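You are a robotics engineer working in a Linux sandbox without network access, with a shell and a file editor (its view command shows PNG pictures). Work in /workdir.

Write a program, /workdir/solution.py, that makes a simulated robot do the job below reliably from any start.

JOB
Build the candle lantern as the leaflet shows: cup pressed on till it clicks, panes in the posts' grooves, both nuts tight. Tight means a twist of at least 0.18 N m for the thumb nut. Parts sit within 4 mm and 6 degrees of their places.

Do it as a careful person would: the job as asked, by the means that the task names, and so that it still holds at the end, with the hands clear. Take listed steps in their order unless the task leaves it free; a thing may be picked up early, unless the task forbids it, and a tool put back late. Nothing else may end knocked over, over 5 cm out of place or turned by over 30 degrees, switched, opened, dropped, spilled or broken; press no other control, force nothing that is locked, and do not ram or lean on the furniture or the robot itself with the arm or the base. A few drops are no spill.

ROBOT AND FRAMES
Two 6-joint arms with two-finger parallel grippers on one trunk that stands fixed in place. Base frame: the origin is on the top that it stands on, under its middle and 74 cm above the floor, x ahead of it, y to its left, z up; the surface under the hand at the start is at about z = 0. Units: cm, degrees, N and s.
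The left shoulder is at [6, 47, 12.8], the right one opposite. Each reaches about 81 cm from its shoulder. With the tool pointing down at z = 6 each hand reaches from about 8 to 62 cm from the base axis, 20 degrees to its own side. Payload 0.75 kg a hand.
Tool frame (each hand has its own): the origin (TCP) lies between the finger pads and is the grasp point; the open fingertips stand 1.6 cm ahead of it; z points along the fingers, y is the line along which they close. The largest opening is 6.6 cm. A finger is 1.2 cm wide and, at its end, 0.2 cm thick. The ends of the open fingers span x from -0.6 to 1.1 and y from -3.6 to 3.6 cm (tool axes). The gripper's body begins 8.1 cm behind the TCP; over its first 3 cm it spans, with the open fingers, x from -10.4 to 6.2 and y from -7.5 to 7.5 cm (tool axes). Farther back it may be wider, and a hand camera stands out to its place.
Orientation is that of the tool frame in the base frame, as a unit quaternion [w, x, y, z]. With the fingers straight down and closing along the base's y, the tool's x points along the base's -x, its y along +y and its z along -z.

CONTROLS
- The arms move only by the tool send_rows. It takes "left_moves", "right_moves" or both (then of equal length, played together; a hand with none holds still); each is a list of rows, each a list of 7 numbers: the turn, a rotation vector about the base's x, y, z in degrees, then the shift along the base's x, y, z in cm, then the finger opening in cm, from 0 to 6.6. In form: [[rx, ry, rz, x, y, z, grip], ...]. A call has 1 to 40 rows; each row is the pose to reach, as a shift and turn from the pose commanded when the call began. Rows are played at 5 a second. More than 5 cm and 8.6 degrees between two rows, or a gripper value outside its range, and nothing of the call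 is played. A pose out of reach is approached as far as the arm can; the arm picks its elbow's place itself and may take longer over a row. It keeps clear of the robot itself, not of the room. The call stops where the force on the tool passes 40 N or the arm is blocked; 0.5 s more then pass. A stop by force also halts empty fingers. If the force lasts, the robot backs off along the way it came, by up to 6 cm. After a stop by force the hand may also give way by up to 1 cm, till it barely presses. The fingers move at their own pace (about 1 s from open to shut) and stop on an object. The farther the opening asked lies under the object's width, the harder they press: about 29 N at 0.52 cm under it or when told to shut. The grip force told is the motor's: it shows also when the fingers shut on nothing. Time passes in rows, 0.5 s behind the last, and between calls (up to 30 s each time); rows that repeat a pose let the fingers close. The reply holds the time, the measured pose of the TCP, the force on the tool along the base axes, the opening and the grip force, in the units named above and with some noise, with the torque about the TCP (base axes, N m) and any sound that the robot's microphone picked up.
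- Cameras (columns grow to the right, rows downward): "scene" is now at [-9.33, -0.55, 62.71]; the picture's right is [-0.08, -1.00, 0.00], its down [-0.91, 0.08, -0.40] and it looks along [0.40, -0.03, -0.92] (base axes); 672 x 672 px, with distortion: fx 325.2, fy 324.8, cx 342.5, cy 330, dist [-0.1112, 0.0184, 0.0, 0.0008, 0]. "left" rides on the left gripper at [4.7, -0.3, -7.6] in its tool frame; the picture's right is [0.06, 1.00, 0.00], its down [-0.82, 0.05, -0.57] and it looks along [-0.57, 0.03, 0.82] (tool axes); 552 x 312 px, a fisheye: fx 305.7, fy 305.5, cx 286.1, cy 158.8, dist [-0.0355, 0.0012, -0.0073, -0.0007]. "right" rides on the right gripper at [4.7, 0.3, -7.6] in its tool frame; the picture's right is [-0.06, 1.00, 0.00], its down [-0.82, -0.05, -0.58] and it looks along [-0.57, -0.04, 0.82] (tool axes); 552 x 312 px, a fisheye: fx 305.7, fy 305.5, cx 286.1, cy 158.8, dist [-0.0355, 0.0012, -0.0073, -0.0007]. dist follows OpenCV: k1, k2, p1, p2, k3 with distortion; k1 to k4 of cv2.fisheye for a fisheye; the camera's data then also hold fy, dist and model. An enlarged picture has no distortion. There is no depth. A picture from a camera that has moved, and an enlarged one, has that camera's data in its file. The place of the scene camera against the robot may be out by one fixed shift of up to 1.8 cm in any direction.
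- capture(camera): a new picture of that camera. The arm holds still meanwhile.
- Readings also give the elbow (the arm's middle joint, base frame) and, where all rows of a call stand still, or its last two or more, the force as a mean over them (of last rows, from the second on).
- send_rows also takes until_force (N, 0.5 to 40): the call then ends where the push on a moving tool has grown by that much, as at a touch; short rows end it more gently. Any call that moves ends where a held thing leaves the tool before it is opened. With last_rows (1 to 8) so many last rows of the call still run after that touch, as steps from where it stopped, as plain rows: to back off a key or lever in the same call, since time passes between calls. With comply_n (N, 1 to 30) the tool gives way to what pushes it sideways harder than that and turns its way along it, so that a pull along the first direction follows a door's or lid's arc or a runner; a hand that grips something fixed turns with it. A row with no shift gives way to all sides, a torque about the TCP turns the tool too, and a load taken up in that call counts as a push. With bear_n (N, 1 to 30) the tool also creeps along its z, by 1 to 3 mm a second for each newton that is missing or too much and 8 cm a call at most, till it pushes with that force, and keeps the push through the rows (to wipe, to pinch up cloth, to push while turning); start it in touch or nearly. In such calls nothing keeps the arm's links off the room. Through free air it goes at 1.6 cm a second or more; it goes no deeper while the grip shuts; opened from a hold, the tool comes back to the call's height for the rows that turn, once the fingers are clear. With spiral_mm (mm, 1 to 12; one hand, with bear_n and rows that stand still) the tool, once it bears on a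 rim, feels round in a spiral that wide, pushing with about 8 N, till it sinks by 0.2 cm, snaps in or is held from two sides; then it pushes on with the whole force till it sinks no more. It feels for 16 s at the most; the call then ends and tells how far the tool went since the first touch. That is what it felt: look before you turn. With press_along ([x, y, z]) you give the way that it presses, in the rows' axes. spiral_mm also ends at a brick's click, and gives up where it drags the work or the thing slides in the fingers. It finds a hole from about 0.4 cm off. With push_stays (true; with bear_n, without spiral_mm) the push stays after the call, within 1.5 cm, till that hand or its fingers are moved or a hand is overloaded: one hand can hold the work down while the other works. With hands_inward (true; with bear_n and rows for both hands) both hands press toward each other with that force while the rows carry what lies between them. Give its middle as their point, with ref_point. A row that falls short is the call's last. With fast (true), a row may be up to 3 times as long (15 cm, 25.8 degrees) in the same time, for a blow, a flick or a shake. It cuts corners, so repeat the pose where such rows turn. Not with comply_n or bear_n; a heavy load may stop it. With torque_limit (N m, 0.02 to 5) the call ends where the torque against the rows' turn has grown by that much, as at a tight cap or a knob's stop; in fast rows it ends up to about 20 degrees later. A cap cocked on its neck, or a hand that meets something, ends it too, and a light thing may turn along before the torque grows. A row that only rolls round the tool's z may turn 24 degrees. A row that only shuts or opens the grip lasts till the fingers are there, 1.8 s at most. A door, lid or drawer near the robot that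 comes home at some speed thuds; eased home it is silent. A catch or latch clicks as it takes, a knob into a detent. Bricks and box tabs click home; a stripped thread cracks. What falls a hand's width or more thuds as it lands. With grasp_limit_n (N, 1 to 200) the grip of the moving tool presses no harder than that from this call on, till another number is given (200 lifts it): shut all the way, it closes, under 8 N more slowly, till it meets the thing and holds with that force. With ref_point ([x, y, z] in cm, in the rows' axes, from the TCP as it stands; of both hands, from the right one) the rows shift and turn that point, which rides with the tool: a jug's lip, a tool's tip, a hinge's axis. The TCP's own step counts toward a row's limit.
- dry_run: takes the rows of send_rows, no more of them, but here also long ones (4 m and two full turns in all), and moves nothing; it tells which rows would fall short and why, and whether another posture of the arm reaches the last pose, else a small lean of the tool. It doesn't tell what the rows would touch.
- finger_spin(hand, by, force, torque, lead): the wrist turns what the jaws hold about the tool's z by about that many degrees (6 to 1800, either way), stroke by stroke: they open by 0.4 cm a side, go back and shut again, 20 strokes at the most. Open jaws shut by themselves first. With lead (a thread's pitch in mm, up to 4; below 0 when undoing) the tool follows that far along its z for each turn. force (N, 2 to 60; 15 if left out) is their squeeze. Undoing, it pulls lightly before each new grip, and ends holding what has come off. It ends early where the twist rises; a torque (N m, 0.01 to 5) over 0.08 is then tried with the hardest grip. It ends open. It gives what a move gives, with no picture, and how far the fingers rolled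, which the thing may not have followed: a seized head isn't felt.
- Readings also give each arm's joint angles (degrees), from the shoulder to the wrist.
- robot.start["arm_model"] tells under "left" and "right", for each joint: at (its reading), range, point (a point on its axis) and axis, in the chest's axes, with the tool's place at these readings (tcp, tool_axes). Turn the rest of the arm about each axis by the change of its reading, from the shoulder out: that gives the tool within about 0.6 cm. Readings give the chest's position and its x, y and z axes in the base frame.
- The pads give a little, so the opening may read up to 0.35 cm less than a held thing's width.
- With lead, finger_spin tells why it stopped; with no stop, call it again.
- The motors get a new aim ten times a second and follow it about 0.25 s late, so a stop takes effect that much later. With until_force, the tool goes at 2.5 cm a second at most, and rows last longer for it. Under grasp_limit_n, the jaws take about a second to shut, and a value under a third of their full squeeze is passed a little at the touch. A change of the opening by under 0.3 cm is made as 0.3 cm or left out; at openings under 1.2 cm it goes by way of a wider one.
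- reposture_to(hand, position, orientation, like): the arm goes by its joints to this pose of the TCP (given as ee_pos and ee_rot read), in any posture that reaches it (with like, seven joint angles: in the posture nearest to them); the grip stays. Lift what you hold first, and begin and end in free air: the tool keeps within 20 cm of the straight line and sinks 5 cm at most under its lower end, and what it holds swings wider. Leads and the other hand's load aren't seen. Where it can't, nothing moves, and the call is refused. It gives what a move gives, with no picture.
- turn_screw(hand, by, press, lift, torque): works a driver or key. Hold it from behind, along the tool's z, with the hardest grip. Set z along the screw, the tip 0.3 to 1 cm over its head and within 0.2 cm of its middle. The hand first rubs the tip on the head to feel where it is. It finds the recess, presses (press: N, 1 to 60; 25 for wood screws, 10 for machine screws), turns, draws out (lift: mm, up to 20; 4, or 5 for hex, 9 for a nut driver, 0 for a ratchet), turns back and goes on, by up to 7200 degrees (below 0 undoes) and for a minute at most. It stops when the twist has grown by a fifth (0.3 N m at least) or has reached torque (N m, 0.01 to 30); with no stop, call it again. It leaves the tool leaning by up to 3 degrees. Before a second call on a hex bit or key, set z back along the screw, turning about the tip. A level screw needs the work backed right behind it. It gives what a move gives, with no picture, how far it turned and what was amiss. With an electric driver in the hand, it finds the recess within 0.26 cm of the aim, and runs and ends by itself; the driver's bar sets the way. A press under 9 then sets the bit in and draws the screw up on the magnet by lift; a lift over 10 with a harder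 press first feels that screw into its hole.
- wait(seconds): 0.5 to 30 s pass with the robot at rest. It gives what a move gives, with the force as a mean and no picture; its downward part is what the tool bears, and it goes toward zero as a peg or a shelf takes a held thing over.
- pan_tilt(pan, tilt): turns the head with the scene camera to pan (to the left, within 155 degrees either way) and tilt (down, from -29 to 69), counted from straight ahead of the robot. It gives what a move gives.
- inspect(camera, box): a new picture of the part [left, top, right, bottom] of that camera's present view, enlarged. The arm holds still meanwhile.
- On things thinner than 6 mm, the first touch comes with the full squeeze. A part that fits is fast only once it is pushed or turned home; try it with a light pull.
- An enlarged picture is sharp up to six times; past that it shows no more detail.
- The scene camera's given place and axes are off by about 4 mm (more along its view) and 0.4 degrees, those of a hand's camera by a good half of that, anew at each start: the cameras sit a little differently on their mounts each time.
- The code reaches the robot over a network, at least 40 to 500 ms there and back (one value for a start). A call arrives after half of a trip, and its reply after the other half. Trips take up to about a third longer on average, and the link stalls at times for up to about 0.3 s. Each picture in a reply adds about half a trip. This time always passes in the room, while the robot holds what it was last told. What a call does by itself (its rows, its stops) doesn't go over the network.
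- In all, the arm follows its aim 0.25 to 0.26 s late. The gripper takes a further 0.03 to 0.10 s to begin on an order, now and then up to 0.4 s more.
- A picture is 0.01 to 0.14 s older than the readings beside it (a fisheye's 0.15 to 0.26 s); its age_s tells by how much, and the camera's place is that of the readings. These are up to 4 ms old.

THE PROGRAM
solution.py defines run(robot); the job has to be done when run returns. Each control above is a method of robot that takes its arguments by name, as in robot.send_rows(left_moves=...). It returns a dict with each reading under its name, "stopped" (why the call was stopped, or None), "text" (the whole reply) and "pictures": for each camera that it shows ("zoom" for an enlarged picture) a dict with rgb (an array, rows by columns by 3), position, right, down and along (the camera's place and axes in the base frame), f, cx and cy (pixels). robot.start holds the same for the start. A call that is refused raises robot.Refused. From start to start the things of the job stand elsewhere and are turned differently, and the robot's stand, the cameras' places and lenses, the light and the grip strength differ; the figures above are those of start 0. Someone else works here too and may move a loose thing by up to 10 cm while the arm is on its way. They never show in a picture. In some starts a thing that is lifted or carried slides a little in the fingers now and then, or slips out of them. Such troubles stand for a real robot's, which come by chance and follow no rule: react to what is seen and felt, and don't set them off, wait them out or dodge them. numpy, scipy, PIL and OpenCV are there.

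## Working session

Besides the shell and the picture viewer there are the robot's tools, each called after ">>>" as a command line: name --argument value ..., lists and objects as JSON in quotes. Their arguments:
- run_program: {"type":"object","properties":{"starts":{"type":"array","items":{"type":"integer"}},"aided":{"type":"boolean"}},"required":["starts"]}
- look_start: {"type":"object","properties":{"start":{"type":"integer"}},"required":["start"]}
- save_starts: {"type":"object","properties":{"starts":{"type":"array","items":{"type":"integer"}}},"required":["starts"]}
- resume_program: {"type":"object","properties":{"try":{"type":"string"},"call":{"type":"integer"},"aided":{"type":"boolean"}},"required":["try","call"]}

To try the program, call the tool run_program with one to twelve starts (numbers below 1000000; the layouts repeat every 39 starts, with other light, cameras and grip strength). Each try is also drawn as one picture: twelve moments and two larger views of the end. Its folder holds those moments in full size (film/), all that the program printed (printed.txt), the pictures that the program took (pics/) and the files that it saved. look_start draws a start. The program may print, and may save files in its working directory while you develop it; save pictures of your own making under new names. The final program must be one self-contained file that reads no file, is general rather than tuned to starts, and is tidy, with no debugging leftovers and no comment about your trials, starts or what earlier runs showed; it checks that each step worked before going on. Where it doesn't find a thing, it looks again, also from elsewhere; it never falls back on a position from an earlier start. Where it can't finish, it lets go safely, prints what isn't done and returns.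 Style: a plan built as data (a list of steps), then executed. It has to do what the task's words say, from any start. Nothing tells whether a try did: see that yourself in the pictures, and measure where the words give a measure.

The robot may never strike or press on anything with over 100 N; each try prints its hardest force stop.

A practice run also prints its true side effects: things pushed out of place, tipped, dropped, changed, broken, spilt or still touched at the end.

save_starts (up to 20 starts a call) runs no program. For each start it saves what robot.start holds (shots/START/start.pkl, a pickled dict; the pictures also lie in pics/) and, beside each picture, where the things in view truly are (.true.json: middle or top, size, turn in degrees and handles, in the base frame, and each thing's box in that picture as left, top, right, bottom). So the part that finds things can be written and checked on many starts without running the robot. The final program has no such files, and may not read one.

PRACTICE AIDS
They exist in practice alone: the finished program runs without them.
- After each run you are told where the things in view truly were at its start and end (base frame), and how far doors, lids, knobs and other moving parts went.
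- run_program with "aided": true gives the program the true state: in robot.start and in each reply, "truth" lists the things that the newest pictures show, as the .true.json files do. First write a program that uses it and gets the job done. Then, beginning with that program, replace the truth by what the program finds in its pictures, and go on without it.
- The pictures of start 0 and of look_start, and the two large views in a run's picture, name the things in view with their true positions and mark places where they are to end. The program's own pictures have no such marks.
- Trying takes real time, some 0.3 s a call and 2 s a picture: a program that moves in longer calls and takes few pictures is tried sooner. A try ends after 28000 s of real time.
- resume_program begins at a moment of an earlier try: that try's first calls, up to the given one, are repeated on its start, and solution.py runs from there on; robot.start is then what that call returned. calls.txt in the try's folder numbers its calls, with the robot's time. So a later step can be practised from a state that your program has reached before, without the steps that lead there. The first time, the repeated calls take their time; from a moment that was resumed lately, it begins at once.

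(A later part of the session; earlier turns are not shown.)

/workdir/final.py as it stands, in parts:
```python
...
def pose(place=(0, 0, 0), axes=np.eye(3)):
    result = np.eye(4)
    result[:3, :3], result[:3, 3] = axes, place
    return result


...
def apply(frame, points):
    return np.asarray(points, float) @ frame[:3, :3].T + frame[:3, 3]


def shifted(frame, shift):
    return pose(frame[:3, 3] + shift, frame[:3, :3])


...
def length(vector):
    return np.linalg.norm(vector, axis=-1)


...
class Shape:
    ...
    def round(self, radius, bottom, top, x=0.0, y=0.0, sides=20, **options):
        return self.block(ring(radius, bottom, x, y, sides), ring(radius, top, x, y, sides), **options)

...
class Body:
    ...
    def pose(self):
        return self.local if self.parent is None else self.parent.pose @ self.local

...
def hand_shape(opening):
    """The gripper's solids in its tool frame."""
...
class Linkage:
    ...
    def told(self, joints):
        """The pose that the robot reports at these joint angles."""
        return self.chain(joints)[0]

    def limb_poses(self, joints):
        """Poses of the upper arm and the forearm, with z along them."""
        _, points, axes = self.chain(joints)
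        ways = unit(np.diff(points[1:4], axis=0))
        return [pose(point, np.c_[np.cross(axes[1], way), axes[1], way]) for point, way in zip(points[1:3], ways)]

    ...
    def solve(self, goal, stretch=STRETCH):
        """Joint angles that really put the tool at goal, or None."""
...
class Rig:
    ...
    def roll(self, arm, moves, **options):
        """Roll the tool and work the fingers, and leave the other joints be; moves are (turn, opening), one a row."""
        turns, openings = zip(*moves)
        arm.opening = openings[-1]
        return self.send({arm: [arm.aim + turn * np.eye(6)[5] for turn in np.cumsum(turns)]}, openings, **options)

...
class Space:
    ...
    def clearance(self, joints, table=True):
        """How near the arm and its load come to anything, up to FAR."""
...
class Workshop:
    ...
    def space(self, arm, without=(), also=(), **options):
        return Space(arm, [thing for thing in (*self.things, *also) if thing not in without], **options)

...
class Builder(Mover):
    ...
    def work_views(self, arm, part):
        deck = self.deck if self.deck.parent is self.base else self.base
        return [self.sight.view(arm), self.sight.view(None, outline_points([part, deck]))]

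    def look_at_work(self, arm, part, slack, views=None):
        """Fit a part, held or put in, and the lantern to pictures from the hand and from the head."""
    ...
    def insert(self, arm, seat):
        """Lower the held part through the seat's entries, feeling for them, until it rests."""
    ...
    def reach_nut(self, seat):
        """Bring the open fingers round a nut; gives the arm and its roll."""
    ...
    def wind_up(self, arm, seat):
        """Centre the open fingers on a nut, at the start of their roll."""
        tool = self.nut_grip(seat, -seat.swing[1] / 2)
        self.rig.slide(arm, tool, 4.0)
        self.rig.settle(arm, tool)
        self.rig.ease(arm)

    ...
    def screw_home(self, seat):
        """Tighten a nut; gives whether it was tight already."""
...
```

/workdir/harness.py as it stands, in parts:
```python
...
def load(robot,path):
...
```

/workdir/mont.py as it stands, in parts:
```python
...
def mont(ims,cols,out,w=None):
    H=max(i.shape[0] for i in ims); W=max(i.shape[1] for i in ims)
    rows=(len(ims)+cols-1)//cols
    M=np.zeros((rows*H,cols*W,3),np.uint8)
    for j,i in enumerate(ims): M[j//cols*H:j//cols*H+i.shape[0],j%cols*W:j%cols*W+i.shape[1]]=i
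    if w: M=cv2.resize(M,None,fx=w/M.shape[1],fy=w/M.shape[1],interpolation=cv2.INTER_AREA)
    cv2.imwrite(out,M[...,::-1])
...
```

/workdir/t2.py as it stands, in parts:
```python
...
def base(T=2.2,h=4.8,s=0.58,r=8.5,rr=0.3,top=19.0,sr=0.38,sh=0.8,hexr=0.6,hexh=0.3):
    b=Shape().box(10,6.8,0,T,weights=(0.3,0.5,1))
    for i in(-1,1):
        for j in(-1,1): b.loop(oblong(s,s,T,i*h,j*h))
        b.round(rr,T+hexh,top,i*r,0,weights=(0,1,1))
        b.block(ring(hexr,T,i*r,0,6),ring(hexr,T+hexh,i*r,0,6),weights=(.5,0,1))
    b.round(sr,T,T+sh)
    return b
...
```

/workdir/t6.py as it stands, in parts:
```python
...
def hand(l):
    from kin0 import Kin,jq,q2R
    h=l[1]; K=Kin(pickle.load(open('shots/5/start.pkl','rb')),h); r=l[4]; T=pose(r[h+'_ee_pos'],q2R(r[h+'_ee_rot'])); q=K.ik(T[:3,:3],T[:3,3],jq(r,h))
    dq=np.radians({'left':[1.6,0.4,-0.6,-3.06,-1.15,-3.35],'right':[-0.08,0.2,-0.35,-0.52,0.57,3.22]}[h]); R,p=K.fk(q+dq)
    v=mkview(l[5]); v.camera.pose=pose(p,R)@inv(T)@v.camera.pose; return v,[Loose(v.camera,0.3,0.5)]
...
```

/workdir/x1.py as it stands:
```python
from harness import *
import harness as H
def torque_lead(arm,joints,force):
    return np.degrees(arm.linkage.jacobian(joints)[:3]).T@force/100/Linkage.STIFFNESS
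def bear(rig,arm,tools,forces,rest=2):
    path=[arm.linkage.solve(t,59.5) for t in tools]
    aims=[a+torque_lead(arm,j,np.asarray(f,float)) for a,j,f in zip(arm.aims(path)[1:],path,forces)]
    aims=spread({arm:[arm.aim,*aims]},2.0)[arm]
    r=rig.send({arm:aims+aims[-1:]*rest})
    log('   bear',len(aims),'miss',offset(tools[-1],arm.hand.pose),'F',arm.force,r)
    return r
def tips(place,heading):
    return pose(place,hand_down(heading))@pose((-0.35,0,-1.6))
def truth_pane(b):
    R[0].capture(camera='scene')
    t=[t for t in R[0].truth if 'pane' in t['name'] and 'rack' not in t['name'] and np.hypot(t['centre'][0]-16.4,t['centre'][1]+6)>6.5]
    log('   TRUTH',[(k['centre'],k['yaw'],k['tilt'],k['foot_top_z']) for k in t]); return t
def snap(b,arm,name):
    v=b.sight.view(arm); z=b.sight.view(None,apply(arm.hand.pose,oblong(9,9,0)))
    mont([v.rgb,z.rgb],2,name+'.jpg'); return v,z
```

```bash
cd /workdir/runs; grep -n "CARRY\|SHIFT" 058_start112/log.txt; awk '$1>=1040 && $1<=1080' 058_start112/raw.txt | cut -c1-150; grep '^\[10[4-7]' 058_start112/truth.txt | python3 -c "
import sys,json
for l in sys.stdin:
    n,t=json.loads(l); print(n,[(x[0][:8],x[1],x[2]) for x in t if 'base' in x[0] or 'nut' in x[0]])
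"; awk '$1>=640 && $1<=646' 058_start101/raw.txt | cut -c1-150
```

```text
103:[117 217s] CARRY 0.3 [34. 13.] 165.0 36 1.5 [(0, 35), (0, 52)] []
161:[285 524s] CARRY 1.7 [19. -7.] 30.0 44 1.5 [(0, 35), (0, 52)] ['hood']
162:[285 524s] SHIFT hood right 0.9 [28. -4.] [ 34. -32.]
1040 1927.2 send_rows 4 r [26.18, -2.99, 18.69] 2.37 30.8 [-0.3, -2.0, 0.4] [-0.09, 0.12, 0.31] 0.0 1798815594
1041 1929.6 send_rows 7 r [26.21, -3.02, 18.88] 3.39 0.1 [-4.9, -8.7, -4.5] [0.11, -0.16, -0.05] 3.4 1798815597
1042 1931.3 send_rows 4 r [26.21, -3.01, 18.89] 4.38 0.0 [0.9, 1.4, -0.4] [0.04, -0.1, 0.01] 4.390000000000001 1798815598
1043 1933.5 send_rows 7 r [26.18, -2.94, 20.99] 4.38 0.1 [-6.0, -14.6, -6.8] [0.21, -0.03, 0.01] 4.390000000000001 1798815599
1044 1935.8 send_rows 7 r [26.16, -2.91, 23.04] 4.38 0.0 [-4.3, -10.0, -4.5] [0.04, 0.01, -0.02] 4.390000000000001 1798815601
1045 1938.0 send_rows 7 r [26.03, -2.81, 24.96] 4.38 0.1 [-6.1, -15.2, -8.6] [0.25, -0.06, 0.0] 4.390000000000001 1798815602
1046 1942.3 send_rows 17 r [12.16, -11.73, 21.59] 4.38 0.2 [-0.3, 1.5, 4.9] [-0.23, -0.01, -0.03] 4.390000000000001 1798815605
1049 1946.2 send_rows 5 r [11.85, -11.7, 18.63] 4.38 0.0 [-0.4, 0.6, 5.2] [-0.24, -0.04, -0.01] 4.390000000000001 1798815610
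1050 1949.2 send_rows 11 r [12.14, -11.57, 18.69] 4.38 0.1 [-0.8, -5.6, -1.8] [-0.19, -0.06, -0.04] 4.390000000000001 1798815612
1051 1950.8 send_rows 4 r [12.02, -11.74, 18.75] 4.38 0.0 [2.9, 11.4, 2.3] [-0.19, 0.14, -0.01] 4.390000000000001 1798815613
1052 1952.4 send_rows 4 r [12.03, -11.7, 18.74] 4.38 0.1 [-1.7, -4.4, -0.3] [-0.21, -0.06, -0.02] 4.390000000000001 1798815614
1053 1954.0 send_rows 4 r [12.02, -11.73, 18.75] 4.38 0.0 [-0.2, -1.3, -1.4] [0.22, -0.14, 0.0] 4.390000000000001 1798815615
1054 1956.0 send_rows 4 r [11.8, -11.66, 18.78] 2.37 31.2 [-0.8, 4.2, 5.1] [-0.2, -0.15, 0.08] 0.0 1798815620
1055 1957.6 send_rows 4 r [11.36, -11.6, 18.74] 2.21 30.8 [-2.0, 1.8, 1.7] [-0.28, -0.04, 0.0] 0.0 1798815624
1056 1959.2 send_rows 4 r [10.87, -11.48, 18.83] 1.86 30.3 [-5.5, 2.0, 3.9] [-0.32, 0.05, 0.11] 0.0 1798815629
1057 1961.2 send_rows 4 r [11.27, -11.59, 18.91] 0.0 24.0 [0.2, 0.6, 0.7] [0.01, -0.11, -0.03] 0.0 1798815635
1058 1962.8 send_rows 4 l [26.73, 47.27, 38.27] 6.56 0.0 [-2.1, 0.2, -0.9] [-0.04, 0.11, 0.03] 6.6 1798815638
1059 1964.4 send_rows 4 r [11.31, -11.57, 18.93] 0.99 0.0 [-0.3, -2.3, -0.5] [-0.23, 0.14, -0.04] 1.0 1798815639
1060 1966.6 send_rows 7 r [11.44, -11.42, 21.08] 0.99 0.0 [0.2, -0.2, -5.7] [0.21, 0.06, 0.02] 1.0 1798815640
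1061 1968.8 send_rows 7 r [11.54, -11.36, 23.03] 0.99 0.1 [0.1, -0.3, -6.3] [0.25, 0.05, -0.01] 1.0 1798815641
1062 1973.7 send_rows 20 r [27.28, -46.9, 38.51] 0.99 0.1 [0.2, 0.7, -5.9] [-0.08, -0.19, -0.07] 1.0 1798815644
1064 1979.9 send_rows 22 r [13.14, -11.94, 21.1] 3.39 0.0 [2.3, 7.3, 4.0] [-0.21, 0.11, 0.01] 3.4 1798815649
1067 1983.8 send_rows 5 r [13.0, -11.94, 18.72] 3.39 0.1 [0.4, 1.2, 4.4] [-0.21, -0.05, -0.01] 3.4 1798815654
1068 1986.8 send_rows 11 r [12.87, -11.77, 18.38] 3.39 0.0 [-2.2, -9.4, -5.0] [0.25, -0.04, -0.02] 3.4 1798815656
1069 1988.5 send_rows 4 r [13.02, -11.74, 18.77] 3.39 0.0 [0.3, 1.2, -7.1] [0.25, 0.08, 0.02] 3.4 1798815656
1070 1990.1 send_rows 4 r [12.99, -11.7, 18.8] 3.39 0.0 [1.1, 2.2, 0.7] [-0.24, -0.04, -0.01] 3.4 1798815657
1071 1991.9 send_rows 4 r [12.71, -11.67, 18.82] 2.37 31.1 [-0.4, -0.9, -0.6] [0.05, -0.16, 0.09] 0.0 1798815661
1072 1993.5 send_rows 4 r [12.25, -11.54, 18.82] 2.18 31.0 [-2.4, 7.4, 3.2] [-0.34, -0.09, -0.06] 0.0 1798815666
1073 1995.1 send_rows 4 r [11.86, -11.43, 18.86] 1.7 30.8 [-3.9, 7.2, 2.9] [-0.27, 0.0, -0.15] 0.0 1798815671
1074 1996.7 send_rows 4 r [12.18, -11.44, 18.89] 1.09 31.1 [-1.6, 8.4, 3.2] [-0.25, 0.11, 0.07] 0.0 1798815675
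1075 1999.3 send_rows 7 r [13.04, -11.95, 18.91] 3.39 0.3 [-1.0, -4.4, -1.7] [-0.24, -0.06, -0.01] 3.4 1798815681
1076 2001.3 send_rows 4 r [12.92, -11.9, 18.91] 2.05 30.9 [-1.2, -2.9, 1.2] [-0.26, -0.01, -0.04] 0.0 1798815686
1077 2002.9 send_rows 4 r [12.46, -11.68, 18.9] 1.66 30.3 [-2.8, 1.0, 2.0] [-0.32, -0.05, 0.25] 0.0 1798815691
1078 2004.6 send_rows 4 r [12.18, -11.6, 18.92] 1.09 30.7 [-4.1, 1.3, 2.2] [-0.31, 0.11, -0.01] 0.0 1798815696
1079 2006.4 send_rows 4 r [12.14, -11.47, 18.95] 0.0 24.0 [-0.2, 1.2, -0.1] [0.03, -0.08, 0.04] 0.0 1798815700
1080 2008.2 send_rows 4 r [12.23, -11.26, 18.93] 0.99 0.1 [1.6, 8.7, 3.5] [-0.22, 0.11, -0.01] 1.0 1798815704
104 [('lantern ', [46.3, 10.2, 9.5], -51.0), ('thumb nu', [36.7, -13.7, 0.8], -131.0), ('thumb nu', [19.0, -31.0, 0.8], -37.0)]
1047 [('lantern ', [18.8, -7.3, 9.5], 30.0), ('thumb nu', [11.5, -11.6, 17.9], 84.0), ('thumb nu', [26.2, -3.0, 17.9], -36.0)]
1048 [('lantern ', [18.8, -7.3, 9.5], 30.0), ('thumb nu', [11.5, -11.6, 17.9], 84.0), ('thumb nu', [26.2, -3.0, 17.9], -36.0)]
1063 [('lantern ', [19.7, -7.2, 9.5], 32.0), ('thumb nu', [12.4, -11.7, 17.9], 86.0), ('thumb nu', [26.9, -2.8, 17.9], -35.0)]
1065 [('lantern ', [19.7, -7.2, 9.5], 32.0), ('thumb nu', [12.4, -11.7, 17.9], 86.0), ('thumb nu', [26.9, -2.8, 17.9], -35.0)]
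1066 [('lantern ', [19.7, -7.2, 9.5], 32.0), ('thumb nu', [12.4, -11.7, 17.9], 86.0), ('thumb nu', [26.9, -2.8, 17.9], -35.0)]
641 1221.4 send_rows 20 l [20.48, 39.65, 7.17] 5.85 0.1 [-0.8, -0.6, 4.6] [0.14, 0.22, 0.01] 5.8 1798814149
643 1223.3 send_rows 6 l [20.48, 39.45, 6.38] 5.85 0.0 [0.8, 0.0, 4.6] [0.19, 0.22, 0.0] 5.8 1798814151
644 1224.7 send_rows 5 l [20.44, 39.36, 6.16] 5.85 0.0 [6.4, -2.5, 0.9] [0.09, 0.26, 0.0] 5.8 1798814152
645 1226.0 send_rows 5 l [20.43, 39.36, 6.15] 5.85 0.0 [5.3, -1.9, 0.7] [0.09, 0.24, -0.01] 5.8 1798814153
646 1227.2 send_rows 5 l [20.41, 39.37, 6.14] 5.85 0.0 [4.9, -2.4, 0.1] [0.11, 0.23, 0.02] 5.8 1798814154
```

```bash
cd /workdir; cat > solution.py <<'EOF'
import sys; sys.path.insert(0,'/workdir')
def run(robot):
    import x1 as X, dev, time
    from x1 import np,log,flat,rot,pose,Z,shifted,apply,inv
    b,plan,k=X.load(robot,'058_start112/state_951.pkl'); arm=b.right; rig=b.rig
    seats=plan[k][2]
    b.screw_home(seats[0]); b.screw_home(seats[1])
    seat=seats[0]
    arm,span=b.reach_nut(seat); b.wind_up(arm,seat)
    log('swing',seat.swing,'tool x',arm.hand.pose[:3,0],'joints',arm.joints)
    def see(name):
        log(name,'before look: nut in tool',apply(inv(arm.hand.pose),seat.part.place),'w',arm.width,'M',arm.moment,'F',arm.force)
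        v=b.work_views(arm,seat.part); X.mont([x.rgb for x in v],2,name+'.jpg')
        b.look_at_work(arm,seat.part,1.0,v)
        log(name,'nut in tool',apply(inv(arm.hand.pose),seat.part.place),'clear',b.space(arm,[seat.part]).clearance(arm.joints))
    see('open')
    rig.roll(arm,[(0,0.0)]*4); see('shut')
    for i in range(3):
        r=rig.roll(arm,[(0,0.0),(20,0.0),(0,0.0),(0,0.0)]); see('roll%d'%i)
        if r: break
EOF
cat runs/058_start112/calls.txt | sed -n 949,953p
```

```text
949 1764.2 s send_rows
950 1764.5 s capture
951 1764.9 s inspect
952 1767.9 s send_rows
953 1769.5 s send_rows
```

>>> resume_program --try "058_start112" --call 951 --aided true

```text
start 112: the program ran to its end; ended at 1985 s after 125 calls; force stops 0; side effects: lantern nut is still touched; picture: runs/059_start112/film.png
truly, at the start (base frame, cm): lantern base middle [46.2, 10.2, 9.5], turned -51.0 degrees; beeswax candle middle [23.5, 8.7, 3.5], turned -170.0 degrees; corner post middle [47.5, 45.4, 8.5], turned -90.0 degrees; glass pane middle [45.5, -9.4, 7.0], turned 0.0 degrees; corner post middle [47.5, 39.8, 8.5], turned 0.0 degrees; glass pane middle [45.5, -14.4, 7.0], turned 0.0 degrees; corner post middle [47.5, 34.2, 8.5], turned -90.0 degrees; glass pane middle [45.5, -19.6, 7.0], turned 0.0 degrees; corner post middle [47.5, 28.6, 8.5], turned 180.0 degrees; glass pane middle [45.5, -24.4, 7.0], turned 0.0 degrees; top frame middle [28.5, 32.6, 0.8], turned -173.0 degrees; copper hood middle [27.6, -3.6, 2.8], turned -152.0 degrees; strap handle middle [24.5, -35.6, 3.8], turned -89.0 degrees; candle cup middle [28.4, 18.3, 1.7], turned -140.0 degrees; thumb nut middle [36.7, -13.7, 0.8], turned -131.0 degrees; thumb nut middle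 [19.0, -31.0, 0.8], turned -37.0 degrees
truly, at the end (base frame, cm): lantern base middle [18.9, -7.0, 9.5], turned 29.0 degrees; beeswax candle middle [18.9, -7.1, 7.1], turned -34.0 degrees; corner post middle [25.4, -8.9, 8.7], turned 119.0 degrees; glass pane middle [14.8, -9.4, 8.7], turned 119.0 degrees; corner post middle [17.0, -13.6, 8.7], turned 29.0 degrees; glass pane middle [21.3, -11.1, 8.7], turned 29.0 degrees; corner post middle [12.4, -5.2, 8.7], turned -61.0 degrees; glass pane middle [16.6, -2.8, 8.7], turned 29.0 degrees; corner post middle [20.8, -0.5, 8.7], turned -151.0 degrees; glass pane middle [23.1, -4.8, 8.7], turned 119.0 degrees; top frame middle [18.9, -7.2, 16.0], turned 29.0 degrees; copper hood middle [18.9, -7.2, 18.8], turned -151.0 degrees; strap handle middle [18.9, -7.2, 20.6], turned -151.0 degrees; candle cup middle [18.9, -7.0, 3.9], turned -21.0 degrees; thumb nut middle [11.5, -11.2, 17.9], turned 77.0 degrees; thumb nut middle [26.3, -2.9, 17.9], turned -37.0 degrees
```

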